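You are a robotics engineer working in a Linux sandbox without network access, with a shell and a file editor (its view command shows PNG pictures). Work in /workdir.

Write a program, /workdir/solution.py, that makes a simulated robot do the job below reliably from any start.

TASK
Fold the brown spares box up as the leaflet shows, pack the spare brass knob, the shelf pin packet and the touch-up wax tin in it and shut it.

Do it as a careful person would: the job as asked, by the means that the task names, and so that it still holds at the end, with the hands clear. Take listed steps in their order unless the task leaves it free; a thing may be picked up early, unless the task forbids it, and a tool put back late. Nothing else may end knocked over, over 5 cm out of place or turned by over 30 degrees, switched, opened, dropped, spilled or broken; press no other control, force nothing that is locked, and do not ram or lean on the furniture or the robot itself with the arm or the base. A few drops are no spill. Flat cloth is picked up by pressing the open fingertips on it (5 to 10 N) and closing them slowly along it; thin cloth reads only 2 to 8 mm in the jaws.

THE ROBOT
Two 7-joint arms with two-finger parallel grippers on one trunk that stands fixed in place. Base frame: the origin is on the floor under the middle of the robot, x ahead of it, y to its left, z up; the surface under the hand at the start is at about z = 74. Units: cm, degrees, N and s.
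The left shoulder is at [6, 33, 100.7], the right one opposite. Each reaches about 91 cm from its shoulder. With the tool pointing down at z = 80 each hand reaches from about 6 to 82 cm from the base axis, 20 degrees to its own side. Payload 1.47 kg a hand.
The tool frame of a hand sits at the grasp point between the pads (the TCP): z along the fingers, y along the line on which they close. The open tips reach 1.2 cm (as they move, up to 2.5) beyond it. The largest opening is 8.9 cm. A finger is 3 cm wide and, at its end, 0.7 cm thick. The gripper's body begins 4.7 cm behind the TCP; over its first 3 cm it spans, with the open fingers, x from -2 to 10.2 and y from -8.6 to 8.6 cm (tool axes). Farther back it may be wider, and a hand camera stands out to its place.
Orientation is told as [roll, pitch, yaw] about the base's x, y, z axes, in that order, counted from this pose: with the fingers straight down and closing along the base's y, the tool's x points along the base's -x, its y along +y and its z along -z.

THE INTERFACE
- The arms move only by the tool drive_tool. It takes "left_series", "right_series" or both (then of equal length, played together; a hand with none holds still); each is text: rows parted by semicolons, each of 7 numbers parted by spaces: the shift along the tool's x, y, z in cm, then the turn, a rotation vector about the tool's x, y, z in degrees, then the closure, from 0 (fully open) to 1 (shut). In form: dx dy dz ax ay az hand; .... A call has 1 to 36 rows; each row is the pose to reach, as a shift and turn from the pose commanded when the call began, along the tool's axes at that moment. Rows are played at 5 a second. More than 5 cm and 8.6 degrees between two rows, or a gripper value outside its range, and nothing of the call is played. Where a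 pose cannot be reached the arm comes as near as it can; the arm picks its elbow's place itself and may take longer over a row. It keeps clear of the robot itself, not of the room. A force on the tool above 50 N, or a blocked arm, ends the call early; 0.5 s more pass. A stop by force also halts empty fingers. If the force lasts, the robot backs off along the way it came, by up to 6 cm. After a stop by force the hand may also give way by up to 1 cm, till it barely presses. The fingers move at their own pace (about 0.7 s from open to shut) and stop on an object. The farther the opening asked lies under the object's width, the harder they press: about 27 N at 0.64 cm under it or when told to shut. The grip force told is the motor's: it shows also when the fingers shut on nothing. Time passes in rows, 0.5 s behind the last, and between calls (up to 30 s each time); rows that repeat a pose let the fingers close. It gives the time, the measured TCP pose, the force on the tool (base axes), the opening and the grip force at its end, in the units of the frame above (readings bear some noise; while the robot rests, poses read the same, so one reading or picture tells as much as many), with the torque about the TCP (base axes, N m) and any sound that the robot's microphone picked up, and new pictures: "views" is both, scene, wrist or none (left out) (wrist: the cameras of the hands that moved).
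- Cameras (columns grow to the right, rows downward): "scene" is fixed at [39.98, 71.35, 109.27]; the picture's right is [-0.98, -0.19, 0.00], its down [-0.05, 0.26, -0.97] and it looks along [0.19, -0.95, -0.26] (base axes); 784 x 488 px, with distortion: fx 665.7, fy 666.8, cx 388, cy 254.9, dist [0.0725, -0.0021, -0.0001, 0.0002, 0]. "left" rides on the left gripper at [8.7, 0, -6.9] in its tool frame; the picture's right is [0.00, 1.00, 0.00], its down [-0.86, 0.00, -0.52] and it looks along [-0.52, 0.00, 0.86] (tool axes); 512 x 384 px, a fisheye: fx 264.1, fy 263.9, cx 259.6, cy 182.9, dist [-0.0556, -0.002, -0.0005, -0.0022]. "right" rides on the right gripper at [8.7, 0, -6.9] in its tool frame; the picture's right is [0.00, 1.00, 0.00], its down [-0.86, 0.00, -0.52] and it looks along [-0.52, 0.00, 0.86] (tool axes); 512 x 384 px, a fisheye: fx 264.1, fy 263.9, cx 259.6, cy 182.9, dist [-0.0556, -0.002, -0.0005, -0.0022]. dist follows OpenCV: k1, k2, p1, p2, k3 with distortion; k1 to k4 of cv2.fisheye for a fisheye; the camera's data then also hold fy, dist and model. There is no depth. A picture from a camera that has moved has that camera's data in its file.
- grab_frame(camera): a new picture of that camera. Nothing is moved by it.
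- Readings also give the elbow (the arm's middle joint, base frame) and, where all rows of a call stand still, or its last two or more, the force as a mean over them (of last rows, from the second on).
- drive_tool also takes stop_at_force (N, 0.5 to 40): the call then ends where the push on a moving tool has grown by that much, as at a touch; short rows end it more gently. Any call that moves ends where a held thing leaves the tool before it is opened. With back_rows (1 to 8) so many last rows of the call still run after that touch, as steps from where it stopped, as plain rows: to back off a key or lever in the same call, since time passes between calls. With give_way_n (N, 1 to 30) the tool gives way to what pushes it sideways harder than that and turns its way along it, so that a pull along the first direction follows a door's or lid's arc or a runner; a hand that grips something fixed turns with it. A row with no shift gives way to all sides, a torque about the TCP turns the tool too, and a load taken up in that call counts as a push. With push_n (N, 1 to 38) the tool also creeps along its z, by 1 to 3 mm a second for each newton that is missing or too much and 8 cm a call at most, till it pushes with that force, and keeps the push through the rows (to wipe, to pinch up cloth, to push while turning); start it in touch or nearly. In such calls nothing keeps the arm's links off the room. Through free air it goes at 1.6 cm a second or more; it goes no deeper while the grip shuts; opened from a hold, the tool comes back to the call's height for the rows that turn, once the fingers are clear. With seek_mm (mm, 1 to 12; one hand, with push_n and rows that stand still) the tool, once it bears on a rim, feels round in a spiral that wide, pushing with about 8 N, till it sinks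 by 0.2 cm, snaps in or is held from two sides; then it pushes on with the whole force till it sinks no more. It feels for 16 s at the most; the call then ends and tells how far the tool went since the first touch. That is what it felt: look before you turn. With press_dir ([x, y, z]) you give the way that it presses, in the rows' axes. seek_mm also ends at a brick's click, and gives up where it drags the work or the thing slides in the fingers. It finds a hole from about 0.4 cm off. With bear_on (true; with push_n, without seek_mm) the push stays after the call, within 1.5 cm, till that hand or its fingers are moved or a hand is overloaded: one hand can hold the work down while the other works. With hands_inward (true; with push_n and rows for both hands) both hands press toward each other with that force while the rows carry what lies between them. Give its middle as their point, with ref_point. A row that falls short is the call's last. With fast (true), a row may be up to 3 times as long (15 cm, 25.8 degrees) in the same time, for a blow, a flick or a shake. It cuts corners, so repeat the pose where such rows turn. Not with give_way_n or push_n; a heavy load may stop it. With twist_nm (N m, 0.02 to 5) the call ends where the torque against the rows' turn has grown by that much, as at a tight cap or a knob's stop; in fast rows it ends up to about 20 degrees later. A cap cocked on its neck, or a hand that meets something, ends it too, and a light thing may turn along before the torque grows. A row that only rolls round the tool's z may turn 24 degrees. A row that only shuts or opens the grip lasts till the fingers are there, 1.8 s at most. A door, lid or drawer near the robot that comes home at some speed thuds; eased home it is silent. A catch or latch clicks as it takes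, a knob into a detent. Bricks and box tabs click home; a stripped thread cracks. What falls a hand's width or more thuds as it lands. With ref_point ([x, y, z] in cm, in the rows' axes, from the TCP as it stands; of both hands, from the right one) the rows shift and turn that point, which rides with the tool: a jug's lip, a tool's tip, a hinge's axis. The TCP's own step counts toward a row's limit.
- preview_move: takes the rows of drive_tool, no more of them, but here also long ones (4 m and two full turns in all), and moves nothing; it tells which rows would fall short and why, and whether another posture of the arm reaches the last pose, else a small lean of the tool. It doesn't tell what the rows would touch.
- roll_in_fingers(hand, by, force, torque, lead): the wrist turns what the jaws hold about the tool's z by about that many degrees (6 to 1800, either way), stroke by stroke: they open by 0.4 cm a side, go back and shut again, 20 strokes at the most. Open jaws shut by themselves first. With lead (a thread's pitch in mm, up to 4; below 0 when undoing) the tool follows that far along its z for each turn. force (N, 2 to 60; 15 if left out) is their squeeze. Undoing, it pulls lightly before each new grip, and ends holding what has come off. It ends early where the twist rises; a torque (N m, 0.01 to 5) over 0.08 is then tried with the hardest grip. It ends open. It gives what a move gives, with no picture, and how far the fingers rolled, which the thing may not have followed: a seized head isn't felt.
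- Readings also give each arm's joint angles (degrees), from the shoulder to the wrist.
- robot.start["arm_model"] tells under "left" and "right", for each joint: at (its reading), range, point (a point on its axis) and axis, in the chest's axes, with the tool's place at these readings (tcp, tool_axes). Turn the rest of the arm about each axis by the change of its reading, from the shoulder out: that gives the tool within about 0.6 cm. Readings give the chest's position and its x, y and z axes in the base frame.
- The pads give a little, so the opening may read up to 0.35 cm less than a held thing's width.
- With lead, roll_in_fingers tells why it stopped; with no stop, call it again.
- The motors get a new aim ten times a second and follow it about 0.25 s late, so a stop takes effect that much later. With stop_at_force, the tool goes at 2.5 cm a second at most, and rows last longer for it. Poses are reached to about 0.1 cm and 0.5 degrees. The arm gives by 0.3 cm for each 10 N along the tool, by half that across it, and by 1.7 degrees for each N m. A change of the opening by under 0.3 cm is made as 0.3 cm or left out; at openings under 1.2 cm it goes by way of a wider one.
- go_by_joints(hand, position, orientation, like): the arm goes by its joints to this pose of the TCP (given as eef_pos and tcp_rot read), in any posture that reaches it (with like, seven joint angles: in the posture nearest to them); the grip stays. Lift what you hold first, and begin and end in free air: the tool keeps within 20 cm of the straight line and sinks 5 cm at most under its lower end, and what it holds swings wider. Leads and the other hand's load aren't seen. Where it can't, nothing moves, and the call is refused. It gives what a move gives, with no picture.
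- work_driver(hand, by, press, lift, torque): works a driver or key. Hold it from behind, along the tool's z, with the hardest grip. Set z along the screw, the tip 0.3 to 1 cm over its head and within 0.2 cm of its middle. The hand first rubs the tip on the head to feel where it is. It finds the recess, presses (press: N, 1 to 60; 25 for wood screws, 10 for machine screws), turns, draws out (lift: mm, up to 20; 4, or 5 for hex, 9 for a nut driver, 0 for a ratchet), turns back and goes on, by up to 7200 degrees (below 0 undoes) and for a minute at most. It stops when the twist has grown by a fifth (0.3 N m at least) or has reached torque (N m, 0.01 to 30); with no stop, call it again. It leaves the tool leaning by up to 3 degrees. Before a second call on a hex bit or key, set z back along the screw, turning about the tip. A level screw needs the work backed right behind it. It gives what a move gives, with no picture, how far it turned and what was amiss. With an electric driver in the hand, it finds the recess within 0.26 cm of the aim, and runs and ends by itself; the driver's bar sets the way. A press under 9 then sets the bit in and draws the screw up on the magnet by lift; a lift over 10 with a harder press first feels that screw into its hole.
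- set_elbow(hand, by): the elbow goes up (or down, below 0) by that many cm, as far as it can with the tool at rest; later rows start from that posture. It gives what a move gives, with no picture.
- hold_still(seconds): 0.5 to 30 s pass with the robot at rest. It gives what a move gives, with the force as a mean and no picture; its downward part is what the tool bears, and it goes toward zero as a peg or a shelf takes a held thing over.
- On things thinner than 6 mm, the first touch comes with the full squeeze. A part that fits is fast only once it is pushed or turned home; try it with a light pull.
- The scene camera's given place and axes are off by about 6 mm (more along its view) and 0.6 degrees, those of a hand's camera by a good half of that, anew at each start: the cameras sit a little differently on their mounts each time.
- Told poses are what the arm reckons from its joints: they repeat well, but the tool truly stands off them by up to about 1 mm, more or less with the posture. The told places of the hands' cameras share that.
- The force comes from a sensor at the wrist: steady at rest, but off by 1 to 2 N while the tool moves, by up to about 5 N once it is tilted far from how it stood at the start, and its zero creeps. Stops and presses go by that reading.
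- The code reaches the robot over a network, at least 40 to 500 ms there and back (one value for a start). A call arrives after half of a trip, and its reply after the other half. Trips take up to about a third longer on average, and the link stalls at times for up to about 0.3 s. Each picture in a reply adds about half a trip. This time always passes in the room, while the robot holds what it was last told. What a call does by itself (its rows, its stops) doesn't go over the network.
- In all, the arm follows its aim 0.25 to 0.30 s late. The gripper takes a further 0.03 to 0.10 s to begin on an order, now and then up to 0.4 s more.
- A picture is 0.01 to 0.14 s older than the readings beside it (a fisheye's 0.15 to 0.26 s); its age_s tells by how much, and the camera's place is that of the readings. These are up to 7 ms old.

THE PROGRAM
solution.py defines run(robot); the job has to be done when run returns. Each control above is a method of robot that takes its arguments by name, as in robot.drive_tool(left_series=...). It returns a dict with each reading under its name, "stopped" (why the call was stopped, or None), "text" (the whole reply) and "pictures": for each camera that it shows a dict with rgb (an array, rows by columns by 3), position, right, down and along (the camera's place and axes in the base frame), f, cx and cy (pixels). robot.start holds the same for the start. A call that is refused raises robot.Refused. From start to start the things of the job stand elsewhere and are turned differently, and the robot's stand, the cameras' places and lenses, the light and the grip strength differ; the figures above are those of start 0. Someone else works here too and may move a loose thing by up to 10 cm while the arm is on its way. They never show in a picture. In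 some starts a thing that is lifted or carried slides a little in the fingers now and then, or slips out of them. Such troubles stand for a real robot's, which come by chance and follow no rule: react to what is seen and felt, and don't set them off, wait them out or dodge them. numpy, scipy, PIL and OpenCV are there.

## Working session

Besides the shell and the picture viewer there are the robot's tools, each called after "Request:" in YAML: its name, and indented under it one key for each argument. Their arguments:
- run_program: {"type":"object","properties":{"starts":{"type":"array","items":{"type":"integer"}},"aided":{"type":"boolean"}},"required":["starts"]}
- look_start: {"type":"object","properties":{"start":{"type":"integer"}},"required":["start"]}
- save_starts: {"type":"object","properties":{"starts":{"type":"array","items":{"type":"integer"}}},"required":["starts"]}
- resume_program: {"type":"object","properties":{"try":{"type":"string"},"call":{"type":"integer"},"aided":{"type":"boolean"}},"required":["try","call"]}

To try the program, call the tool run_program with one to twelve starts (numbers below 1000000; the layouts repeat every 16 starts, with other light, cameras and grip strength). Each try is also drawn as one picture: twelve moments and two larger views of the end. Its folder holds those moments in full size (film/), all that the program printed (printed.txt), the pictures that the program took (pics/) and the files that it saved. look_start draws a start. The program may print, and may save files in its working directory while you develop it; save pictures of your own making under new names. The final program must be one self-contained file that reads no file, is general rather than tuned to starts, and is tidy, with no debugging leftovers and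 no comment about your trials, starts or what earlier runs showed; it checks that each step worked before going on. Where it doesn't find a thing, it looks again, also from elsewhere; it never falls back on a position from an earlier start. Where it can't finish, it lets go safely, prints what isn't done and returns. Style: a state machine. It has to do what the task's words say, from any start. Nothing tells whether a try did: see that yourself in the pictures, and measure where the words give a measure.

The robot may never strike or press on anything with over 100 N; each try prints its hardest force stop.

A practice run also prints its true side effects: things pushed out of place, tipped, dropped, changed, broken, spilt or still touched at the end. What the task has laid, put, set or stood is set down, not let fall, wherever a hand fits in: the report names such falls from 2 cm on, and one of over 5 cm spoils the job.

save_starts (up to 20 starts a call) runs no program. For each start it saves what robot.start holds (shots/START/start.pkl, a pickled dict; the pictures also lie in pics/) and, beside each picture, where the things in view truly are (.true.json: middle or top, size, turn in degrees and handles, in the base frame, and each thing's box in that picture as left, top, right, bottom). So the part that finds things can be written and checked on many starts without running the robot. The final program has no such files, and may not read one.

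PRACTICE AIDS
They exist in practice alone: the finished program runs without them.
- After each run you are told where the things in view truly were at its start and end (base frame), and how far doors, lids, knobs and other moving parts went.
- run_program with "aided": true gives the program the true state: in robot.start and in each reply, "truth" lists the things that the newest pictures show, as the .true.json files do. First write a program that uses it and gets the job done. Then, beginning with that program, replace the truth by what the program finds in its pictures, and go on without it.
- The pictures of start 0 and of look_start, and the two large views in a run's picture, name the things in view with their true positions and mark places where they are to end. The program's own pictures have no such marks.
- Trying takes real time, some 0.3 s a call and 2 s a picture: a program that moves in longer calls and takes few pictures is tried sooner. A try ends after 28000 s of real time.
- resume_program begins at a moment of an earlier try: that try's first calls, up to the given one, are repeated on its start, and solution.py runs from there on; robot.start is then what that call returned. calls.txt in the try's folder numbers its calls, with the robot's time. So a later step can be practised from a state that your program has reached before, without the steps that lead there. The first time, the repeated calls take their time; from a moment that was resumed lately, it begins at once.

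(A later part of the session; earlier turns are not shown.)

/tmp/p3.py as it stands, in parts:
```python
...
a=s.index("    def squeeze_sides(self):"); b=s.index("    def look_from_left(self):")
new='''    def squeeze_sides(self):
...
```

```bash
cd /workdir && ls runs | tail -15; cat dev/faults.py; grep -n "==\|FAILED\|pinch\|stroke\|lock\|roll\|spread\|ears\|FAULT" runs/050_start25/log.txt | cut -c1-330 | head -90
```

```text
049_start46
049_start48
049_start50
050_start16
050_start17
050_start20
050_start21
050_start22
050_start23
050_start24
050_start25
050_start26
050_start27
050_start34
050_start35

# ---- fault injection (development only)
CENTRES={0: [60.2, -16.4], 1: [45.5, -24.7], 2: [63.5, -9.5], 3: [57.3, -7.0], 4: [59.5, -12.4], 5: [53.1, 1.3], 6: [65.0, -4.3], 7: [64.2, -5.4], 8: [48.3, -14.8], 9: [64.3, -5.3], 10: [48.2, -5.3], 11: [52.0, -18.9], 12: [49.3, -12.8], 13: [54.3, -2.6], 14: [62.2, -2.1], 15: [58.6, -8.9]}
K,P,T=SPARES
PLAN={ # layout: (muted state, nth will_bend), (spare, where it is dropped), (state, offset)
 0:(('fold_sides',1),(K,-9.5),None),
 1:(('fold_front_ears',2),(P,-7.2),None),
 2:(('fold_back_ears',1),(T,-7.6),None),
 3:(('raise_front',1),(K,-5.2),None),
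 4:(('raise_back',1),(P,-5.0),None),
 5:(('crease_wings',2),(T,-4.0),None),
 6:(('crease_flap',1),(K,'lift'),None),
 7:(('close_wings',1),(P,-9.5),None),
 8:(('tuck_flap',1),(T,-19),None),
 9:(None,(K,-7.0),('slide_blank',(7,3,0))),
 10:(None,(P,0),('slide_blank',(-2,-8,0))),
 11:(None,(T,-6.5),('slide_blank',(0,6,10))),
}
F={'plan':None,'mute':False,'last':{},'count':Counter(),'dropped':False,'shifted':False,'name':None}
def plan():
    if F['plan'] is None:
        k=min(CENTRES,key=lambda k:np.hypot(CENTRES[k][0]-TR.box.x,CENTRES[k][1]-TR.box.y)); F['plan']=PLAN.get(k,(None,)*3); _out('FAULTS',k,str(F['plan']))
    return F['plan']
_will,_see,_drive,_press,_work,_pick,_survey=Job.will_bend,Job.see,Arms.drive,Arms.press,Job.work,Job.pick,Job.survey
def survey(self):
    r=_survey(self); plan(); return r
def will_bend(self,*a):
    _will(self,*a); F['count'][STATE[0]]+=1
    if plan()[0]==(STATE[0],F['count'][STATE[0]]): F['mute']=True; _out('FAULT: muted')
def drive(self,ways,**k):
    if not F['mute']: return _drive(self,ways,**k)
    for h,w in ways.items(): F['last'][h]=w if isinstance(w,Pose) else w[-1]
def press(self,*a,**k):
    if not F['mute']: return _press(self,*a,**k)
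def see(self,*a,**k):
    if F['mute']:
        F['mute']=False
        self.arms.travel({h:w for h,w in F['last'].items() if STATE[0]!='close_wings' or h=='left'})
    _see(self,*a,**k)
    o=plan()[2]
    if o and o[0]==STATE[0] and not F['shifted']:
        F['shifted']=True; self.box=Frame(*self.box.to_base([*o[1][:2],0])[:2],self.box.yaw+o[1][2]); _out('FAULT: shifted',self.box)
def pick(self,name):
    F['name']=name; return _pick(self,name)
def work(self,hand,way,**k):
    d=plan()[1]
    if k.get('carrying') and d and d[0]==F['name'] and not F['dropped'] and (d[1]=='lift')==isinstance(way,Pose):
        rows=self.arms.rows(hand,way,0.5,8)
        n=len(rows) if d[1]=='lift' else next((i+1 for i,r in enumerate(rows) if self.box.from_base(r.p)[1]>d[1]),None)
        if n:
            F['dropped']=True; _work(self,hand,rows[:n][::-4][::-1],**k); g=self.arms.measured(hand).gap
            _work(self,hand,[self.arms.shifted(hand,0*Z,x) for x in [g+1]*4+[0.4]*4])
            _out('FAULT: dropped',d[0],self.tip(hand)); raise Setback('a move was stopped: the held thing left the tool')
    return _work(self,hand,way,**k)
Job.will_bend,Job.see,Arms.drive,Arms.press,Job.work,Job.pick,Job.survey=will_bend,see,drive,press,work,pick,survey
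_lift=Job.lift_edge
def lift_edge(self,*a):
    if not F['mute']: _lift(self,*a)
Job.lift_edge=lift_edge
1:== survey call 0 t 0 23:34:28
3:FAULTS 9 (None, ('spare brass knob', -7.0), ('slide_blank', (7, 3, 0)))
5:== slide_blank call 6 t 5.60 23:34:47
7:FAULT: shifted [57.4 -9.2 186]
14:FAILED slide_blank the blank is not between the hands |  off=(-7.2 -3.2 0.0)
17:== survey call 26 t 32.20 23:35:59
20:== slide_blank call 32 t 43.00 23:36:24
29:== calibrate call 46 t 63.80 23:38:51
32:== start_sides call 60 t 88.90 23:40:32
48:== start_sides call 82 t 119.90 23:44:02
50:== fold_sides call 82 t 119.90 23:44:02
57:== fold_front_ears call 108 t 173.10 23:48:19
61:== fold_back_ears call 125 t 217.10 23:51:53
66:== raise_front call 153 t 276.00 23:56:28
75:== roll_front call 182 t 340.90 00:01:26
77:ears (-0.00 0.10 7.30) (-0.10 6.91 3.91) 
79:roll (0.10 -0.60 0.10) | FW=50 WT=15 IW=2 NS=78 NFE=86 NBE=90 FS=78 FFE=85 FBE=89 off=(0.3 10.2 1.7)
80:rolled (0.10 -0.40 -0.20) (0.01 -6.74 1.50) 1.13 0.00 | FW=37 WT=12 NS=76 NFE=69 NBE=90 FS=76 FFE=68 FBE=89 off=(0.3 13.7 1.4)
82:== seat_tabs call 206 t 379.60 00:04:19
83:pinch (0.00 -0.40 -0.40) (0.03 -6.85 1.86) 0.65 0.10 | FW=39 WT=12 NS=76 NFE=70 NBE=90 FS=76 FFE=70 FBE=89 off=(0.3 13.6 1.4)
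84:stroke (0.00 -0.50 -0.20) (0.03 -6.85 1.03) 0 | FW=40 WT=12 NS=76 NFE=70 NBE=90 FS=76 FFE=70 FBE=89 off=(0.3 13.6 1.4)
86:== lock_front call 212 t 387.00 00:04:52
87:lock 8 (0.10 -0.10 0.20) (0.03 -6.70 2.87) 0 
88:lock 16 (6.12 -4.18 16.40) (-0.02 -6.65 -0.00) 0 
89:lock 26 (10.33 -6.96 25.30) (-0.02 -6.64 -0.00) 0 
91:== free_wall_top call 217 t 396.90 00:05:29
92:pinch (0.10 0.00 -0.10) (-0.02 -6.88 1.90) 0.55 0.10 | FW=40 WT=12 NS=76 NFE=71 NBE=90 FS=76 FFE=70 FBE=89 off=(0.4 13.5 1.3)
93:pinch (0.00 0.00 0.00) (-0.04 -6.89 1.35) 0.00 23.20 | FW=40 WT=12 NS=76 NFE=71 NBE=90 FS=76 FFE=70 FBE=89 off=(0.4 13.5 1.3)
94:FAILED free_wall_top the inner wall did not come flat to the front wall | FW=40 WT=12 NS=76 NFE=71 NBE=90 FS=76 FFE=70 FBE=89 off=(0.4 13.5 1.3)
97:== roll_front call 233 t 422.70 00:07:05
99:ears (0.10 0.30 6.80) (-0.13 6.94 3.87) 
101:roll (0.17 -2.90 0.70) | FW=77 WT=12 NS=92 NFE=89 NBE=92 FS=92 FFE=89 FBE=90 off=(0.1 0.1 0.5)
102:rolled (5.89 -1.16 17.60) (-0.29 -6.08 2.96) 1.25 3.60 | FW=90 WT=18 IW=3 NS=92 NFE=90 NBE=92 FS=92 FFE=90 FBE=90 off=(0.1 0.1 0.5)
104:== seat_tabs call 254 t 490.80 00:12:15
105:pinch (5.65 -4.96 16.50) (-0.31 -6.63 3.19) 0.77 4.30 | FW=90 WT=11 IW=-2 NS=92 NFE=90 NBE=92 FS=92 FFE=90 FBE=90 off=(0.1 0.1 0.5)
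106:stroke (12.01 -9.32 27.50) (-0.35 -6.56 3.15) 0 | FW=90 WT=11 IW=-2 NS=92 NFE=90 NBE=92 FS=92 FFE=90 FBE=90 off=(0.1 0.1 0.4)
108:== lock_front call 260 t 497.80 00:12:58
109:lock 8 (2.78 -2.13 8.50) (0.00 -6.59 4.80) 0 
110:lock 16 (5.87 -2.86 15.90) (0.00 -6.43 4.81) 0 
111:lock 26 (8.87 -2.89 26.20) (-0.02 -6.19 4.83) 0 
114:== free_wall_top call 266 t 508.70 00:14:16
115:pinch (0.00 0.00 -0.20) (0.03 -6.89 1.92) 0.53 0.10 | FW=41 WT=13 NS=75 NFE=86 NBE=101 FS=80 FFE=85 FBE=103 off=(0.1 -0.5 0.2)
116:pinch (-0.10 0.00 -0.50) (-0.02 -6.82 1.35) 0.00 19.80 | FW=41 WT=13 NS=75 NFE=86 NBE=100 FS=80 FFE=85 FBE=102 off=(0.1 -0.6 0.2)
117:FAILED free_wall_top the inner wall did not come flat to the front wall | FW=41 WT=13 NS=75 NFE=86 NBE=100 FS=80 FFE=85 FBE=102 off=(0.1 -0.6 0.2)
120:== roll_front call 282 t 535.10 00:16:27
122:ears (-0.20 0.10 6.40) (-0.12 6.93 3.91) 
124:roll (0.39 -1.20 1.50) | FW=51 WT=15 IW=2 NS=77 NFE=86 NBE=90 FS=77 FFE=85 FBE=89 off=(-0.3 10.0 1.8)
125:rolled (0.30 -0.20 0.00) (0.13 -6.72 1.48) 1.20 0.20 | FW=38 WT=12 NS=76 NFE=69 NBE=90 FS=76 FFE=69 FBE=89 off=(-0.3 13.9 1.8)
127:== seat_tabs call 304 t 594.40 00:20:25
128:pinch (0.30 -0.30 0.00) (0.08 -6.82 1.86) 0.60 0.00 | FW=40 WT=12 NS=76 NFE=70 NBE=90 FS=76 FFE=70 FBE=89 off=(-0.3 13.8 1.8)
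129:pinch (0.30 0.10 -0.40) (0.10 -6.89 1.29) 0.00 21.90 | FW=40 WT=12 NS=76 NFE=70 NBE=90 FS=76 FFE=70 FBE=89 off=(-0.3 13.8 1.8)
130:FAILED seat_tabs the inner wall did not come flat to the front wall | FW=40 WT=12 NS=76 NFE=70 NBE=90 FS=76 FFE=70 FBE=89 off=(-0.3 13.8 1.8)
133:== roll_front call 318 t 618.30 00:22:03
135:ears (0.10 0.10 6.80) (-0.15 6.97 3.98) 
138:roll (-1.54 2.54 6.00) | FW=88 WT=80 IW=14 NS=88 NFE=89 NBE=124 FS=92 FFE=90 FBE=122 off=(0.3 2.0 0.3)
140:rolled (0.78 3.18 14.30) (0.20 -5.41 4.69) 1.75 18.10 | FW=84 WT=85 IW=34 NS=90 NFE=89 NBE=113 FS=90 FFE=89 FBE=121 off=(0.4 0.6 -0.1)
142:== seat_tabs call 340 t 682.20 00:26:09
143:pinch (-0.27 1.11 10.00) (0.21 -6.21 4.39) 1.63 28.00 | FW=84 WT=87 IW=31 NS=90 NFE=89 NBE=113 FS=90 FFE=89 FBE=121 off=(0.4 0.6 -0.1)
144:pinch (3.41 -3.59 16.20) (0.18 -6.02 4.20) 1.44 27.80 | FW=88 WT=97 IW=37 NS=90 NFE=90 NBE=113 FS=90 FFE=90 FBE=121 off=(0.4 0.6 -0.1)
145:FAILED seat_tabs the inner wall did not come flat to the front wall | FW=88 WT=97 IW=37 NS=90 NFE=90 NBE=113 FS=90 FFE=90 FBE=121 off=(0.4 0.6 -0.1)
148:== roll_front call 354 t 705.90 00:27:55
150:ears (0.11 0.40 7.20) (-0.15 7.00 4.16) 
152:roll (0.13 -1.71 0.20) | FW=79 WT=64 IW=20 NS=92 NFE=89 NBE=97 FS=92 FFE=89 FBE=95 off=(-0.3 0.1 -0.1)
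154:rolled (-0.09 2.61 2.90) (0.23 -5.31 3.12) 1.63 14.50 | FW=89 WT=96 IW=63 NS=91 NFE=90 NBE=102 FS=92 FFE=90 FBE=98 off=(0.0 0.3 -0.1)
156:== seat_tabs call 375 t 755.10 00:30:42
157:pinch (1.59 -0.36 -2.40) (0.26 -5.99 3.03) 1.63 27.90 | FW=89 WT=97 IW=62 NS=91 NFE=90 NBE=103 FS=92 FFE=90 FBE=100 off=(0.0 0.5 0.2)
158:pinch (2.48 -3.00 3.50) (0.10 -5.66 3.00) 1.63 27.80 | FW=89 WT=98 IW=61 NS=91 NFE=90 NBE=107 FS=92 FFE=90 FBE=104 off=(-0.1 0.8 -0.5)
159:FAILED seat_tabs the inner wall did not come flat to the front wall | FW=89 WT=98 IW=61 NS=91 NFE=90 NBE=107 FS=92 FFE=90 FBE=104 off=(-0.1 0.8 -0.5)
162:== roll_front call 389 t 779.00 00:32:07
164:ears (-0.89 0.33 4.90) (-0.19 7.01 4.12) 
166:roll (1.04 -1.44 -0.70) | FW=65 WT=57 IW=33 NS=89 NFE=88 NBE=105 FS=92 FFE=89 FBE=108 off=(-0.1 0.8 -0.2)
168:rolled (1.21 0.15 5.70) (0.05 -3.91 4.00) 4.51 25.20 | FW=73 WT=19 IW=99 NS=89 NFE=97 NBE=108 FS=87 FFE=88 FBE=113 off=(-0.1 -0.1 -0.2) tilt 2
170:== seat_tabs call 410 t 821.50 00:34:39
171:pinch (-0.68 -1.97 2.50) (-0.13 -6.12 3.46) 4.49 24.30 | FW=71 WT=18 IW=100 BW=-2 NS=88 NFE=92 NBE=111 FS=88 FFE=88 FBE=114 off=(-0.3 0.2 0.1) tilt 6
172:pinch (0.64 -4.03 8.20) (-0.15 -5.78 3.43) 4.49 23.60 | FW=71 WT=18 IW=101 BW=-2 NS=89 NFE=92 NBE=116 FS=88 FFE=88 FBE=118 off=(-0.4 0.5 0.1) tilt 6
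173:FAILED seat_tabs the inner wall did not come flat to the front wall | FW=71 WT=18 IW=101 BW=-2 NS=89 NFE=92 NBE=116 FS=88 FFE=88 FBE=118 off=(-0.4 0.5 0.1) tilt 6
176:== roll_front call 424 t 845.20 00:36:14
178:ears (0.12 0.29 7.10) (-0.12 7.04 4.08) 
180:roll (-0.25 -2.59 0.80) | FW=78 WT=44 IW=59 NS=92 NFE=89 NBE=96 FS=92 FFE=89 FBE=95 off=(-0.3 0.1 0.3)
183:FAILED roll_front row 1 steps farther than a row can; nothing moved | FW=87 WT=60 IW=95 NS=92 NFE=90 NBE=102 FS=92 FFE=90 FBE=99 off=(-0.1 0.4 -0.1)
186:== roll_front call 452 t 921.30 00:41:10
188:ears (-1.00 0.05 5.40) (-0.15 6.95 4.03) 
190:roll (0.16 -0.71 -0.20) | FW=68 WT=45 IW=58 NS=91 NFE=89 NBE=102 FS=92 FFE=89 FBE=103 off=(-0.1 0.7 0.1)
192:rolled (2.98 1.44 5.30) (0.40 -3.76 3.83) 4.56 25.50 | FW=64 WT=15 IW=106 NS=90 NFE=88 NBE=106 FS=90 FFE=88 FBE=128 off=(0.3 0.7 -0.6)
194:== seat_tabs call 473 t 964.60 00:43:39
195:pinch (2.19 -0.22 3.20) (0.24 -5.95 3.38) 4.51 25.30 | FW=57 WT=14 IW=106 NS=89 NFE=87 NBE=114 FS=89 FFE=87 FBE=132 off=(0.2 1.1 -0.6)
196:pinch (4.15 -2.93 9.60) (0.15 -5.72 3.35) 4.51 24.30 | FW=58 WT=14 IW=106 NS=90 NFE=87 NBE=117 FS=90 FFE=87 FBE=134 off=(0.1 1.3 -0.6)
197:FAILED seat_tabs the inner wall did not come flat to the front wall | FW=58 WT=14 IW=106 NS=90 NFE=87 NBE=117 FS=90 FFE=87 FBE=134 off=(0.1 1.3 -0.6)
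```

```bash
cd /workdir && sed -n 57,100p runs/050_start25/log.txt | cut -c1-300; echo; grep -h "^ears" runs/049_start*/log.txt runs/050_start*/log.txt | cut -c1-200; cat dev/hooks.py
```

```text
== fold_front_ears call 108 t 173.10 23:48:19
  see 116 [58.1 -5.5 180] q0.88 n2 NFE*=85 | NS=81 NFE=86 FS=81 off=(-0.1 -0.0 0.8)
  see 124 [58.1 -5.4 180] q0.88 n2 FFE*=86 | NS=81 NFE=86 FS=81 FFE=85 off=(-0.2 0.0 0.4)
   q l (-10 8 14 67 3 21 -85) (8 57 38 137 27 58 -6) r (-14 33 27 116 22 31 -161) (-14 33 27 116 22 31 -161)
== fold_back_ears call 125 t 217.10 23:51:53
  see 136 [57.7 -5.5 180] q0.87 n1  | NS=81 NFE=86 FS=81 FFE=85 off=(-0.2 0.2 0.3)
  see 144 [57.7 -5.5 180] q0.88 n2 NBE*=90 | NS=81 NFE=86 NBE=90 FS=81 FFE=85 off=(-0.2 0.2 0.3)
  see 152 [57.7 -5.5 180] q0.89 n2 FBE*=88 | NS=81 NFE=86 NBE=90 FS=81 FFE=85 FBE=89 off=(-0.2 0.2 0.1)
   q l (-2 16 14 107 25 29 -6) (7 36 18 110 28 53 4) r (-28 -1 3 76 12 26 -167) (3 50 29 144 36 60 -18)
== raise_front call 153 t 276.00 23:56:28
  see 164 [57.6 -5.3 181] q0.78 n2  | NS=81 NFE=86 NBE=90 FS=81 FFE=85 FBE=89 off=(0.1 0.1 -0.2)
edge (0.88 -2.11 2.70) (0.01 -17.12 0.05) 
edge (-1.24 -3.79 -0.20) (0.01 -17.05 0.46) 
edge (0.05 -4.50 0.30) (0.03 -17.06 0.50) 
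edge (2.34 -5.72 0.20) (0.14 -16.86 0.60) 
edge (-0.51 -0.79 -1.10) (0.08 -15.46 2.33) | FW=13 WT=8 IW=7 NS=81 NFE=86 NBE=90 FS=81 FFE=85 FBE=89 off=(0.1 0.2 -0.4)
  see 181 [57.8 -5.4 180] q0.84 n4 FW*=47 WT*=25 | FW=52 WT=15 NS=81 NFE=86 NBE=90 FS=80 FFE=85 FBE=89 off=(0.2 0.1 0.3)
   q l (-35 16 5 106 -27 19 -100) (16 45 56 123 29 53 5) r (-8 13 3 109 24 30 -19) (8 33 14 112 28 60 3)
== roll_front call 182 t 340.90 00:01:26
  see 189 [57.3 -5.6 180] q0.87 n1 WT=25 | FW=52 WT=15 NS=81 NFE=86 NBE=90 FS=80 FFE=85 FBE=89 off=(0.2 0.0 0.5)
ears (-0.00 0.10 7.30) (-0.10 6.91 3.91) 
  see 196 [57.4 -5.7 180] q0.84 n2 FW*=46 WT*=25 | FW=51 WT=15 NS=92 NFE=89 NBE=94 FS=92 FFE=89 FBE=93 off=(0.3 -0.1 0.7)
roll (0.10 -0.60 0.10) | FW=50 WT=15 IW=2 NS=78 NFE=86 NBE=90 FS=78 FFE=85 FBE=89 off=(0.3 10.2 1.7)
rolled (0.10 -0.40 -0.20) (0.01 -6.74 1.50) 1.13 0.00 | FW=37 WT=12 NS=76 NFE=69 NBE=90 FS=76 FFE=68 FBE=89 off=(0.3 13.7 1.4)
   q l (-20 18 1 82 -12 34 -13) (35 45 31 116 30 60 42) r (-8 14 -5 110 23 31 -18) (14 32 13 114 28 60 90)
== seat_tabs call 206 t 379.60 00:04:19
pinch (0.00 -0.40 -0.40) (0.03 -6.85 1.86) 0.65 0.10 | FW=39 WT=12 NS=76 NFE=70 NBE=90 FS=76 FFE=70 FBE=89 off=(0.3 13.6 1.4)
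stroke (0.00 -0.50 -0.20) (0.03 -6.85 1.03) 0 | FW=40 WT=12 NS=76 NFE=70 NBE=90 FS=76 FFE=70 FBE=89 off=(0.3 13.6 1.4)
   q l (27 34 6 92 -6 47 35) (27 40 6 94 -5 54 35) r (14 29 4 114 27 35 84) (14 29 4 114 27 35 84)
== lock_front call 212 t 387.00 00:04:52
lock 8 (0.10 -0.10 0.20) (0.03 -6.70 2.87) 0 
lock 16 (6.12 -4.18 16.40) (-0.02 -6.65 -0.00) 0 
lock 26 (10.33 -6.96 25.30) (-0.02 -6.64 -0.00) 0 
   q l (26 31 6 91 -5 46 34) (27 41 7 94 -4 58 35) r (14 29 4 114 27 35 84) (14 29 4 114 27 35 84)
== free_wall_top call 217 t 396.90 00:05:29
pinch (0.10 0.00 -0.10) (-0.02 -6.88 1.90) 0.55 0.10 | FW=40 WT=12 NS=76 NFE=71 NBE=90 FS=76 FFE=70 FBE=89 off=(0.4 13.5 1.3)
pinch (0.00 0.00 0.00) (-0.04 -6.89 1.35) 0.00 23.20 | FW=40 WT=12 NS=76 NFE=71 NBE=90 FS=76 FFE=70 FBE=89 off=(0.4 13.5 1.3)
FAILED free_wall_top the inner wall did not come flat to the front wall | FW=40 WT=12 NS=76 NFE=71 NBE=90 FS=76 FFE=70 FBE=89 off=(0.4 13.5 1.3)
  see 233 [56.8 -19.1 181] q0.81 n8 FW*=59 WT*=49 IW*=70 NFE=85 FS=81 FFE=86 | FW=40 WT=12 NS=76 NFE=71 NBE=90 FS=76 FFE=70 FBE=89 off=(-0.1 0.1 0.2)
   q l (-4 16 6 87 -5 48 -89) (27 39 19 111 19 64 35) r (-17 14 1 112 23 35 -110) (14 29 11 115 27 59 90)
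== roll_front call 233 t 422.70 00:07:05
  see 238 [57.2 -19.2 181] q0.78 n2 FW=59 WT=49 IW=70 NFE=85 FS=81 FFE=86 | FW=40 WT=12 NS=76 NFE=71 NBE=90 FS=76 FFE=70 FBE=89 off=(0.2 -0.0 0.3)
ears (0.10 0.30 6.80) (-0.13 6.94 3.87) 
  see 245 [57.1 -19.1 181] q0.74 n10 FW*=49 WT*=16 IW=70 | FW=41 WT=12 NS=92 NFE=88 NBE=92 FS=92 FFE=88 FBE=90 off=(0.1 0.1 0.5)

ears (-0.09 0.21 6.20) (-0.08 6.87 3.92) 
ears (-0.17 0.41 6.60) (-0.15 7.00 3.99) 
ears (-1.09 0.16 4.80) (-0.13 6.96 3.92) 
ears (-0.08 0.31 7.00) (-0.08 6.94 3.88) 
ears (-0.10 0.20 7.20) (-0.14 6.91 3.98) 
ears (-0.17 0.41 5.60) (-0.15 6.94 3.95) 
ears (-0.30 0.20 7.10) (-0.13 6.95 4.07) 
ears (0.00 0.00 7.50) (-0.15 6.89 4.09) 
ears (-0.40 0.05 4.00) (-0.08 6.93 3.92) 
ears (0.46 -0.73 6.50) (-0.05 6.88 4.07) 
ears (-0.66 0.55 6.40) (-0.07 6.94 3.86) 
ears (0.10 0.01 6.70) (-0.07 6.84 4.14) 
ears (-0.08 -0.21 8.40) (-0.17 6.95 3.81) 
ears (0.28 -0.88 7.10) (-0.05 6.88 3.74) 
ears (-0.10 0.10 7.30) (-0.10 7.00 4.09) 
ears (-0.00 -0.10 7.30) (-0.15 6.99 4.02) 
ears (0.04 0.50 7.90) (-0.18 6.99 4.22) 
ears (0.02 0.50 6.90) (-0.20 6.97 4.02) 
ears (-0.09 0.11 8.30) (-0.08 6.93 4.01) 
ears (-1.05 1.15 4.20) (-0.08 6.98 3.83) 
ears (-0.00 0.10 7.30) (-0.10 6.91 3.91) 
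ears (0.10 0.30 6.80) (-0.13 6.94 3.87) 
ears (-0.20 0.10 6.40) (-0.12 6.93 3.91) 
ears (0.10 0.10 6.80) (-0.15 6.97 3.98) 
ears (0.11 0.40 7.20) (-0.15 7.00 4.16) 
ears (-0.89 0.33 4.90) (-0.19 7.01 4.12) 
ears (0.12 0.29 7.10) (-0.12 7.04 4.08) 
ears (-1.00 0.05 5.40) (-0.15 6.95 4.03) 
ears (-0.38 0.33 6.90) (-0.07 6.91 4.08) 
ears (-0.11 -0.40 5.20) (-0.10 6.96 4.15) 
ears (0.01 0.10 4.40) (-0.01 6.87 3.84) 


# ---- development hooks: logging only
import json, time, traceback
np.set_printoptions(precision=2, suppress=True, linewidth=200)
LOG=open('log.txt','w')
TN={'right side':'near side','left side':'far side','right front ear':'near front ear','left front ear':'far front ear','right back ear':'near back ear','left back ear':'far back ear','right lid wing':'near wing','left lid wing':'far wing'}
AB=lambda n:''.join(w[0] for w in n.split()).upper() if n!='far wing' else 'FWg'
class Truth:
    def __init__(s): s.T={}; s.fold={}; s.box=None; s.tilt=0
    def take(s,r):
        new={t['name']:t for t in r.get('truth',[]) or []}; s.T.update(new)
        for n,t in new.items():
            if 'now' in t: k=n.replace('brown spares box ',''); s.fold[TN.get(k,k)]=t['now']
        if 'brown spares box' in new:
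            b=new['brown spares box']; c=np.array(b['centre'][:2]); yaw=b['yaw']%360
            ref={'right side':(8.15,0),'left side':(-8.15,0),'front wall':(0,-7.17),'back wall':(0,7.16)}
            P=[((0,0),c)]+[(v,np.array(new['brown spares box '+k]['pivot'][:2])) for k,v in ref.items() if 'brown spares box '+k in new]
            a=np.array([p[0] for p in P],float); w=np.array([p[1] for p in P])
            if len(P)>=3:
                a0,w0=a-a.mean(0),w-w.mean(0); y=np.degrees(np.arctan2((a0[:,0]*w0[:,1]-a0[:,1]*w0[:,0]).sum(),(a0*w0).sum()))%360
                yaw=float(np.clip(y,yaw-0.5,yaw+0.5)); c=w.mean(0)-turn(Z,yaw)[:2,:2]@a.mean(0)
            s.box=Frame(c[0],c[1],yaw); s.tilt=b['tilt']
    def text(s,job):
        if not s.box: return ''
        e=[*job.box.from_base(s.box.origin)[:2],wrap(s.box.yaw-job.box.yaw)] if job.box else [0,0,0]
        return '| '+' '.join('%s=%d'%(AB(k),round(s.fold[k])) for k in PANELS if abs(s.fold.get(k,0))>=1.5)+' off=(%.1f %.1f %.1f)'%tuple(e)+(' tilt %s'%s.tilt)*bool(s.tilt)
TR=Truth()
def _fmt(v):
    if isinstance(v,Frame): return '[%.1f %.1f %.0f]'%(v.x,v.y,v.yaw)
    if isinstance(v,dict): return '{'+', '.join('%s:%s'%(k.split()[-1],_fmt(x)) for k,x in v.items())+'}'
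    if isinstance(v,(np.ndarray,tuple)): return '('+' '.join(map(_fmt,v))+')'
    return '%.2f'%v if isinstance(v,(float,np.floating)) else str(v)
def _out(*a): print(*map(_fmt,a),file=LOG,flush=True)
def _log(self,*a,truth=0):
    r=self.robot
    if a[0]=='==':
        _out('   q',*[x for h in HANDS for x in (h[0],r.lo[h].round().astype(int),r.hi[h].round().astype(int))]) if r.n else None
        for h in HANDS: r.lo[h][:]=999; r.hi[h][:]=-999
        STATE[0]=a[1]; return _out(*a,'call',r.n,'t',r.clock,time.strftime('%H:%M:%S'))
    if a[0]=='see':
        return _out('  see',r.n,self.box,'q%.2f'%LAST['q'],'n%d'%LAST['n'],' '.join('%s%s=%d'%(AB(n),'*'*(n in a[1]),self.fold[n]) for n in PANELS if n in a[1] or abs(self.fold[n]-TR.fold.get(n,self.fold[n]))>5),TR.text(self))
    if a[0]=='FAILED': print('FAILED',*a[1:],'call',r.n); truth=1
    if a[0] in('found','pick') and a[1] in TR.T: a=(*a,'| true',np.array(TR.T[a[1]]['centre']),TR.T[a[1]]['yaw'])
    t=''
    if truth and TR.box: r.grab_frame(camera='scene'); t=TR.text(self)
    _out(*a,t)
Job.log=_log
STATE=['']; LAST={'q':0,'n':0}; SEES=[]
_fit,_find=fit,Eyes.find_box
def fit(*a,**k):
    r=_fit(*a,**k); LAST['n']+=1; LAST['q']=max(LAST['q'],r[2]); return r
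def _find_box(self,pictures,box,guesses,panels=(),*k,**kw):
    LAST.update(q=0,n=0); fold=guesses[0]
    SEES.append(dict(call=self.robot.n,state=STATE[0],hands=[p.hand for p in pictures],prior=[box.x,box.y,box.yaw],prior_fold={n:float(v) for n,v in fold.items()},panels=list(panels),guesses=[{n:float(v) for n,v in g.items()} for g in guesses],calls=[p.call for p in pictures],mounts={h:list(map(float,m)) for h,m in self.mounts.items()},box=TR.box and [TR.box.x,TR.box.y,TR.box.yaw],fold=dict(TR.fold)))
    json.dump(SEES,open('see.json','w'))
    try: return _find(self,pictures,box,guesses,panels,*k,**kw)
    except Setback: _out('  NOT SEEN',self.robot.n,LAST['q']); raise
Eyes.find_box=_find_box
_view=Eyes.view
def _v(self,hand):
    p=_view(self,hand); p.call=self.robot.n; return p
Eyes.view=_v
class Spy:
    def __init__(s,r): s._r=r; s.n=0; s.clock=0; s.start=r.start; s.Refused=r.Refused; s.lo={h:np.full(7,999.) for h in HANDS}; s.hi={h:np.full(7,-999.) for h in HANDS}; TR.take(r.start)
    def __getattr__(s,k):
        f=getattr(s._r,k)
        def g(**kw):
            r=f(**kw); s.n+=1; TR.take(r)
            ex=[l for l in r['text'].split('\n') if l.strip() and not l.startswith(('left_','right_','chest','clock','taken','left joints','right joints'))]
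            if ex and k!="grab_frame": _out("   >>",s.n,k,[e[:130] for e in ex])
            for h in HANDS:
                if h+'_joint angles' in r: q=np.array(r[h+'_joint angles']); s.lo[h]=np.minimum(s.lo[h],q); s.hi[h]=np.maximum(s.hi[h],q)
            s.clock=r.get('clock',s.clock)
            return r
        return g
def run(robot):
    job=Job(Spy(robot))
    try: job.run()
    except Exception: traceback.print_exc(file=LOG); LOG.flush(); raise
    job.log('end',job.robot.n,job.robot.clock,truth=1)
```

```bash
cd /workdir && awk '/== raise_front/{p=1} /== raise_back/{p=0} p' runs/050_start16/log.txt | cut -c1-260 | head -80; ls runs/050_start25; 
```

```text
== raise_front call 192 t 338.20 00:02:10
   >> 193 drive_tool ['stops so far: 1, the hardest at 50 N']
   >> 194 drive_tool ['stops so far: 1, the hardest at 50 N']
   >> 195 drive_tool ['stops so far: 1, the hardest at 50 N']
   >> 196 drive_tool ['stops so far: 1, the hardest at 50 N']
   >> 197 drive_tool ['stops so far: 1, the hardest at 50 N']
   >> 198 drive_tool ['stops so far: 1, the hardest at 50 N']
   >> 199 drive_tool ['stops so far: 1, the hardest at 50 N']
   >> 200 drive_tool ['stops so far: 1, the hardest at 50 N']
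   >> 201 drive_tool ['stops so far: 1, the hardest at 50 N']
  see 203 [50.3 -13.9 176] q0.87 n1  | NS=81 NFE=85 NBE=89 FS=84 FFE=85 FBE=88 off=(-0.1 -0.1 0.2)
   >> 204 drive_tool ['stops so far: 1, the hardest at 50 N']
   >> 205 drive_tool ['stops so far: 1, the hardest at 50 N']
   >> 206 drive_tool ['stops so far: 1, the hardest at 50 N']
   >> 207 drive_tool ['stops so far: 1, the hardest at 50 N']
   >> 208 drive_tool ['stops so far: 1, the hardest at 50 N']
edge (1.15 -5.03 3.60) (-0.04 -17.49 -0.05) 
   >> 209 drive_tool ['stops so far: 1, the hardest at 50 N']
edge (-2.09 -3.15 -0.20) (-0.00 -17.45 0.47) 
   >> 210 drive_tool ['stops so far: 1, the hardest at 50 N']
edge (-0.13 -5.42 1.00) (0.02 -17.45 0.47) 
   >> 211 drive_tool ['stops so far: 1, the hardest at 50 N']
edge (1.76 -6.70 0.10) (0.17 -17.22 0.55) 
   >> 212 drive_tool ['stops so far: 1, the hardest at 50 N']
edge (-0.02 -1.10 -1.80) (0.03 -15.79 2.35) | FW=13 WT=8 IW=7 NS=81 NFE=85 NBE=89 FS=84 FFE=85 FBE=88 off=(-0.1 -0.0 0.4)
   >> 214 drive_tool ['stops so far: 1, the hardest at 50 N']
   >> 215 drive_tool ['stops so far: 1, the hardest at 50 N']
   >> 216 hold_still ['stops so far: 1, the hardest at 50 N']
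   >> 217 drive_tool ['stops so far: 1, the hardest at 50 N']
   >> 218 drive_tool ['stops so far: 1, the hardest at 50 N']
  see 220 [50.4 -13.9 176] q0.91 n2 FW*=46 WT*=27 | FW=52 WT=16 IW=2 NS=80 NFE=86 NBE=89 FS=83 FFE=85 FBE=88 off=(-0.1 0.1 0.3)
   >> 221 drive_tool ['stops so far: 1, the hardest at 50 N']
   q l (-21 10 -5 110 -20 18 -107) (37 39 54 126 39 51 7) r (-101 8 50 127 -2 20 -20) (-39 30 85 135 16 58 12)
== roll_front call 221 t 392.90 00:06:22
   >> 222 drive_tool ['stops so far: 1, the hardest at 50 N']
   >> 223 drive_tool ['stops so far: 1, the hardest at 50 N']
   >> 224 drive_tool ['stops so far: 1, the hardest at 50 N']
   >> 225 drive_tool ['stops so far: 1, the hardest at 50 N']
   >> 226 drive_tool ['stops so far: 1, the hardest at 50 N']
  see 228 [50.0 -13.9 176] q0.91 n1 WT=27 | FW=52 WT=16 NS=80 NFE=86 NBE=89 FS=83 FFE=85 FBE=88 off=(-0.1 0.2 -0.1)
   >> 229 drive_tool ['stops so far: 1, the hardest at 50 N']
   >> 230 drive_tool ['stops so far: 1, the hardest at 50 N']
   >> 231 drive_tool ['stops so far: 1, the hardest at 50 N']
   >> 232 drive_tool ['stops so far: 1, the hardest at 50 N']
ears (0.10 0.01 6.70) (-0.07 6.84 4.14) 
   >> 233 drive_tool ['stops so far: 1, the hardest at 50 N']
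  see 235 [50.1 -14.0 176] q0.88 n2 FW*=47 WT*=24 | FW=51 WT=16 NS=92 NFE=89 NBE=92 FS=92 FFE=89 FBE=91 off=(0.0 0.0 0.1)
   >> 236 drive_tool ['stops so far: 1, the hardest at 50 N']
   >> 237 drive_tool ['stops so far: 1, the hardest at 50 N']
   >> 238 drive_tool ['stops so far: 1, the hardest at 50 N']
roll (-0.27 -0.52 4.30) | FW=90 WT=70 IW=30 NS=92 NFE=90 NBE=100 FS=92 FFE=90 FBE=99 off=(0.0 0.1 0.3)
   >> 240 drive_tool ['stops so far: 1, the hardest at 50 N']
   >> 241 drive_tool ['stops so far: 1, the hardest at 50 N']
   >> 242 drive_tool ['stops so far: 1, the hardest at 50 N']
   >> 243 drive_tool ['stops so far: 1, the hardest at 50 N']
   >> 244 drive_tool ['stops so far: 1, the hardest at 50 N']
rolled (-0.01 1.70 3.60) (0.17 -6.36 1.70) 1.44 6.60 | FW=90 WT=70 IW=107 NS=92 NFE=90 NBE=99 FS=92 FFE=90 FBE=98 off=(0.0 -0.1 0.1)
   q l (-6 11 -2 82 -8 29 -14) (48 44 28 122 40 61 47) r (-82 -1 52 128 -1 22 -28) (-41 28 80 137 25 60 100)
== seat_tabs call 245 t 430.20 00:09:45
   >> 246 drive_tool ['stops so far: 1, the hardest at 50 N']
pinch (-0.35 -2.23 0.50) (0.15 -6.87 1.94) 0.94 7.90 | FW=90 WT=70 IW=110 NS=92 NFE=90 NBE=100 FS=92 FFE=90 FBE=99 off=(0.0 0.0 0.1)
   >> 248 drive_tool ['stops so far: 1, the hardest at 50 N']
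stroke (2.02 -4.78 10.20) (0.01 -6.73 1.73) 0 | FW=90 WT=70 IW=110 NS=92 NFE=90 NBE=101 FS=92 FFE=90 FBE=100 off=(-0.0 0.1 -0.1)
   >> 250 drive_tool ['stops so far: 1, the hardest at 50 N']
   >> 251 drive_tool ['stops so far: 1, the hardest at 50 N']
   q l (40 33 2 94 -2 47 39) (40 38 2 95 -1 53 40) r (-44 24 52 137 -1 24 100) (-44 24 52 137 -1 24 100)
== lock_front call 251 t 436.90 00:10:31
   >> 252 drive_tool ['stops so far: 1, the hardest at 50 N']
   >> 253 drive_tool ['stops so far: 1, the hardest at 50 N']
lock 8 (3.02 -1.70 7.70) (-0.04 -6.69 5.02) 0 
   >> 254 drive_tool ['stops so far: 1, the hardest at 50 N']
lock 16 (6.51 -4.48 15.60) (-0.05 -6.65 5.00) 0 
   >> 255 drive_tool ['stops so far: 1, the hardest at 50 N']
lock 26 (10.46 -6.62 25.60) (-0.14 -6.48 4.98) 0 
   >> 256 drive_tool ['stops so far: 1, the hardest at 50 N']
   q l (40 30 2 92 -2 50 39) (40 35 2 94 -2 58 39) r (-44 24 52 137 -1 24 100) (-44 24 52 137 -1 24 100)
== free_wall_top call 256 t 446.30 00:11:16
   >> 257 drive_tool ['stops so far: 1, the hardest at 50 N']
   >> 258 drive_tool ['stops so far: 1, the hardest at 50 N']
   >> 259 drive_tool ['stops so far: 1, the hardest at 50 N']
calls.txt
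film
film.png
log.txt
pics
printed.txt
see.json
solution.py
```

```bash
cd /workdir && sed -n 183,212p runs/050_start25/calls.txt | cut -c1-260; ls runs/050_start25/pics | grep -v json | tr '\n' ' ' | cut -c1-3000
```

```text
183 342.2 s drive_tool
184 343.8 s drive_tool
185 345.9 s drive_tool
186 349.4 s drive_tool
187 351.3 s drive_tool
188 351.5 s grab_frame
189 351.7 s grab_frame
190 353.1 s drive_tool
191 355.4 s drive_tool
192 356.5 s drive_tool
193 358.8 s drive_tool
194 360.0 s drive_tool
195 360.2 s grab_frame
196 360.4 s grab_frame
197 362.9 s drive_tool
198 367.4 s drive_tool
199 371.4 s drive_tool
200 371.6 s grab_frame
201 374.8 s drive_tool
202 376.1 s drive_tool
203 377.2 s drive_tool
204 378.3 s drive_tool
205 379.6 s drive_tool
206 379.8 s grab_frame
207 382.6 s drive_tool
208 382.7 s grab_frame
209 384.5 s drive_tool
210 384.7 s grab_frame
211 385.9 s drive_tool
212 387.0 s drive_tool
000_left.png 000_right.png 000_scene.png 006_left.png 007_right.png 010_left.png 011_right.png 021_scene.png 030_left.png 031_right.png 038_left.png 039_right.png 042_left.png 043_right.png 055_left.png 056_right.png 059_left.png 061_left.png 064_left.png 068_right.png 070_right.png 073_right.png 076_left.png 077_right.png 100_left.png 101_right.png 109_left.png 110_right.png 121_left.png 122_right.png 132_left.png 133_right.png 142_left.png 143_right.png 151_left.png 152_right.png 165_left.png 166_right.png 174_left.png 175_right.png 184_left.png 185_right.png 197_left.png 198_right.png 209_scene.png 216_left.png 217_right.png 225_left.png 226_right.png 232_left.png 233_right.png 238_scene.png 244_scene.png 246_scene.png 248_scene.png 259_scene.png 261_scene.png 262_scene.png 270_left.png 271_right.png 276_left.png 277_right.png 283_left.png 284_right.png 288_scene.png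 294_scene.png 296_scene.png 298_scene.png 310_scene.png 312_scene.png 313_scene.png 321_left.png 322_right.png 327_left.png 328_right.png 334_left.png 335_right.png 340_scene.png 346_scene.png 348_scene.png 350_scene.png 351_scene.png 359_left.png 360_right.png 365_left.png 366_right.png 372_left.png 373_right.png 378_scene.png 384_scene.png 386_scene.png 388_scene.png 389_scene.png 397_left.png 398_right.png 402_left.png 403_right.png 410_left.png 411_right.png 414_scene.png 420_scene.png 422_scene.png 424_scene.png 425_scene.png 433_left.png 434_right.png 438_left.png 439_right.png 446_left.png 447_right.png 450_scene.png 456_scene.png 458_scene.png 460_scene.png 461_scene.png 469_left.png 470_right.png 474_left.png 475_right.png 481_left.png 482_right.png 486_scene.png 491_scene.png 499_left.png 500_right.png 504_left.png 505_right.png 511_left.png 512_right.png 516_scene.png 522_scene.png 524_scene.png 526_scene.png 527_scene.png 535_left.png 536_right.png 537_scene.png 
```

```bash
cd /workdir && grep -v ">>" runs/050_start16/log.txt | awk '/== free_wall_top/{p=1} /== raise_back/{p=0} p'  | cut -c1-230 | grep -v "^   q" | head -70
```

```text
== free_wall_top call 256 t 446.30 00:11:16
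pinch (0.84 -0.65 2.90) (-0.02 -6.82 2.18) 1.05 11.40 | FW=33 WT=51 IW=21 NS=77 NFE=85 NBE=146 FS=79 FFE=85 FBE=142 off=(-0.1 4.1 0.1)
pinch (1.09 -2.83 7.60) (-0.13 -6.82 1.72) 1.08 24.10 | FW=25 WT=65 IW=15 NS=76 NFE=85 NBE=147 FS=79 FFE=85 FBE=142 off=(-0.1 4.4 -0.3)
FAILED free_wall_top the inner wall did not come flat to the front wall | FW=25 WT=65 IW=15 NS=76 NFE=85 NBE=147 FS=79 FFE=85 FBE=142 off=(-0.1 4.4 -0.3)
  see 272 [50.0 -18.6 176] q0.82 n8 FW*=73 WT*=45 IW*=65 NS=81 FS=81 | FW=29 WT=47 IW=32 NS=68 NFE=85 NBE=89 FS=70 FFE=85 FBE=88 off=(-0.1 0.0 -0.1)
== roll_front call 272 t 471.60 00:13:25
  see 277 [50.0 -18.6 176] q0.77 n2 FW=73 IW=65 NS=81 FS=81 | FW=29 WT=47 IW=32 NS=68 NFE=85 NBE=89 FS=70 FFE=85 FBE=88 off=(-0.1 0.1 -0.0)
ears (-0.08 -0.21 8.40) (-0.17 6.95 3.81) 
  see 284 [50.0 -18.4 176] q0.89 n2 FW*=30 WT*=40 IW=65 | FW=29 WT=47 IW=32 NS=91 NFE=86 NBE=92 FS=90 FFE=86 FBE=90 off=(-0.1 0.2 -0.0)
roll (-0.04 -0.71 -1.20) | FW=56 WT=48 IW=36 NS=92 NFE=89 NBE=115 FS=92 FFE=89 FBE=118 off=(0.2 1.6 -0.8)
rolled (-0.57 0.86 6.20) (-0.03 -6.20 1.92) 1.85 14.50 | FW=40 WT=59 IW=24 NS=76 NFE=85 NBE=135 FS=78 FFE=85 FBE=139 off=(0.1 3.1 -0.2)
== seat_tabs call 293 t 520.20 00:16:35
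pinch (-0.16 -1.82 8.50) (-0.07 -6.76 2.35) 1.23 14.30 | FW=43 WT=49 IW=16 NS=76 NFE=85 NBE=137 FS=78 FFE=85 FBE=139 off=(0.1 3.4 -0.2)
pinch (2.48 -3.52 11.70) (-0.04 -6.79 1.84) 1.65 23.90 | FW=37 WT=55 IW=20 NS=76 NFE=85 NBE=138 FS=78 FFE=85 FBE=140 off=(-0.0 3.6 -0.4)
FAILED seat_tabs the inner wall did not come flat to the front wall | FW=37 WT=55 IW=20 NS=76 NFE=85 NBE=138 FS=78 FFE=85 FBE=140 off=(-0.0 3.6 -0.4)
  see 307 [49.6 -21.9 175] q0.89 n8 FW*=42 WT*=41 IW*=26 NS=81 FS=81 | FW=39 WT=41 IW=32 NS=69 NFE=85 NBE=89 FS=71 FFE=85 FBE=88 off=(-0.0 0.1 -0.0)
== roll_front call 307 t 543.90 00:18:39
  see 312 [49.5 -21.9 175] q0.90 n1 IW=26 NS=81 FS=81 | FW=39 WT=41 IW=32 NS=69 NFE=85 NBE=89 FS=71 FFE=85 FBE=88 off=(-0.1 0.1 0.2)
ears (0.28 -0.88 7.10) (-0.05 6.88 3.74) 
  see 319 [49.6 -21.9 175] q0.91 n2 FW*=39 WT*=42 IW=26 | FW=39 WT=41 IW=32 NS=92 NFE=88 NBE=88 FS=92 FFE=88 FBE=87 off=(-0.0 0.1 0.3)
roll (-0.21 -3.33 0.90) | FW=78 WT=53 IW=45 NS=92 NFE=89 NBE=88 FS=92 FFE=89 FBE=87 off=(-0.0 0.2 0.3)
rolled (-2.55 3.89 1.60) (0.10 -6.41 1.60) 1.33 3.90 | FW=90 WT=70 IW=110 NS=92 NFE=90 NBE=89 FS=92 FFE=90 FBE=86 off=(0.0 0.1 0.5)
== seat_tabs call 328 t 586.70 00:21:29
pinch (-1.59 -0.24 1.50) (0.01 -6.90 1.91) 0.94 6.80 | FW=90 WT=71 IW=109 NS=92 NFE=90 NBE=91 FS=92 FFE=90 FBE=87 off=(0.0 0.1 0.5)
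stroke (1.09 -3.32 9.00) (-0.09 -6.89 1.62) 0 | FW=90 WT=71 IW=109 NS=92 NFE=90 NBE=95 FS=92 FFE=90 FBE=89 off=(0.0 0.1 0.5)
== lock_front call 334 t 593.50 00:22:06
lock 8 (2.63 -1.38 7.00) (-0.09 -6.69 5.19) 0 
lock 16 (6.74 -4.73 15.70) (-0.09 -6.68 5.17) 0 
lock 26 (8.71 -6.67 24.80) (-0.20 -6.60 5.16) 0 
== free_wall_top call 339 t 602.70 00:22:54
pinch (1.30 -2.30 0.30) (0.02 -6.86 1.82) 0.94 15.30 | FW=90 WT=70 IW=110 NS=92 NFE=90 NBE=96 FS=92 FFE=90 FBE=94 off=(0.2 0.1 -0.5)
spread 3.80 3.88 (-0.22 0.18 3.20) | FW=90 WT=70 IW=110 NS=88 NFE=90 NBE=88 FS=92 FFE=90 FBE=88 off=(0.1 0.1 0.1)
spread 4.40 4.48 (-0.73 0.34 3.40) | FW=90 WT=70 IW=110 NS=88 NFE=90 NBE=88 FS=92 FFE=90 FBE=88 off=(0.1 0.1 -0.1)
spread 4.80 5.00 (-1.95 0.53 2.90) | FW=90 WT=70 IW=110 NS=88 NFE=90 NBE=88 FS=92 FFE=90 FBE=89 off=(0.2 0.1 -0.1)
spread 5.20 5.42 (-1.74 0.35 2.50) | FW=90 WT=70 IW=110 NS=88 NFE=90 NBE=88 FS=92 FFE=90 FBE=89 off=(0.2 0.1 -0.5)
spread 2 2.03 (0.42 -0.26 -0.10) | FW=90 WT=70 IW=110 NS=88 NFE=90 NBE=88 FS=92 FFE=90 FBE=88 off=(0.1 0.1 -0.1)
stroke (1.59 -2.07 7.90) (-0.14 -6.73 1.63) 0 | FW=90 WT=71 IW=109 NS=88 NFE=90 NBE=88 FS=92 FFE=90 FBE=88 off=(0.3 0.2 -0.3)
== lock_front call 361 t 625.30 00:24:59
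lock 8 (0.92 -1.33 7.00) (-0.13 -6.68 5.18) 0 
lock 16 (3.41 -2.31 15.90) (-0.14 -6.51 5.05) 2 
  see 370 [49.2 -22.0 175] q0.89 n1 WT=90 IW=90 | FW=89 WT=83 IW=96 NS=89 NFE=90 NBE=88 FS=90 FFE=90 FBE=88 off=(-0.1 0.1 -0.1)
```

```bash
cd /workdir && python -c "
from PIL import Image
d='runs/050_start25/pics/'
ims=[Image.open(d+f) for f in ['216_left.png','217_right.png','225_left.png','226_right.png','232_left.png','233_right.png']]
W=Image.new('RGB',(1536,768+488))
for i,im in enumerate(ims): W.paste(im,(512*(i//2),384*(i%2)))
W.paste(Image.open(d+'238_scene.png').crop((0,0,768,488)),(0,768)); W.paste(Image.open(d+'244_scene.png').crop((0,0,768,488)),(768,768))
W.save('v/a.png')"
```

```text
(no output)
```

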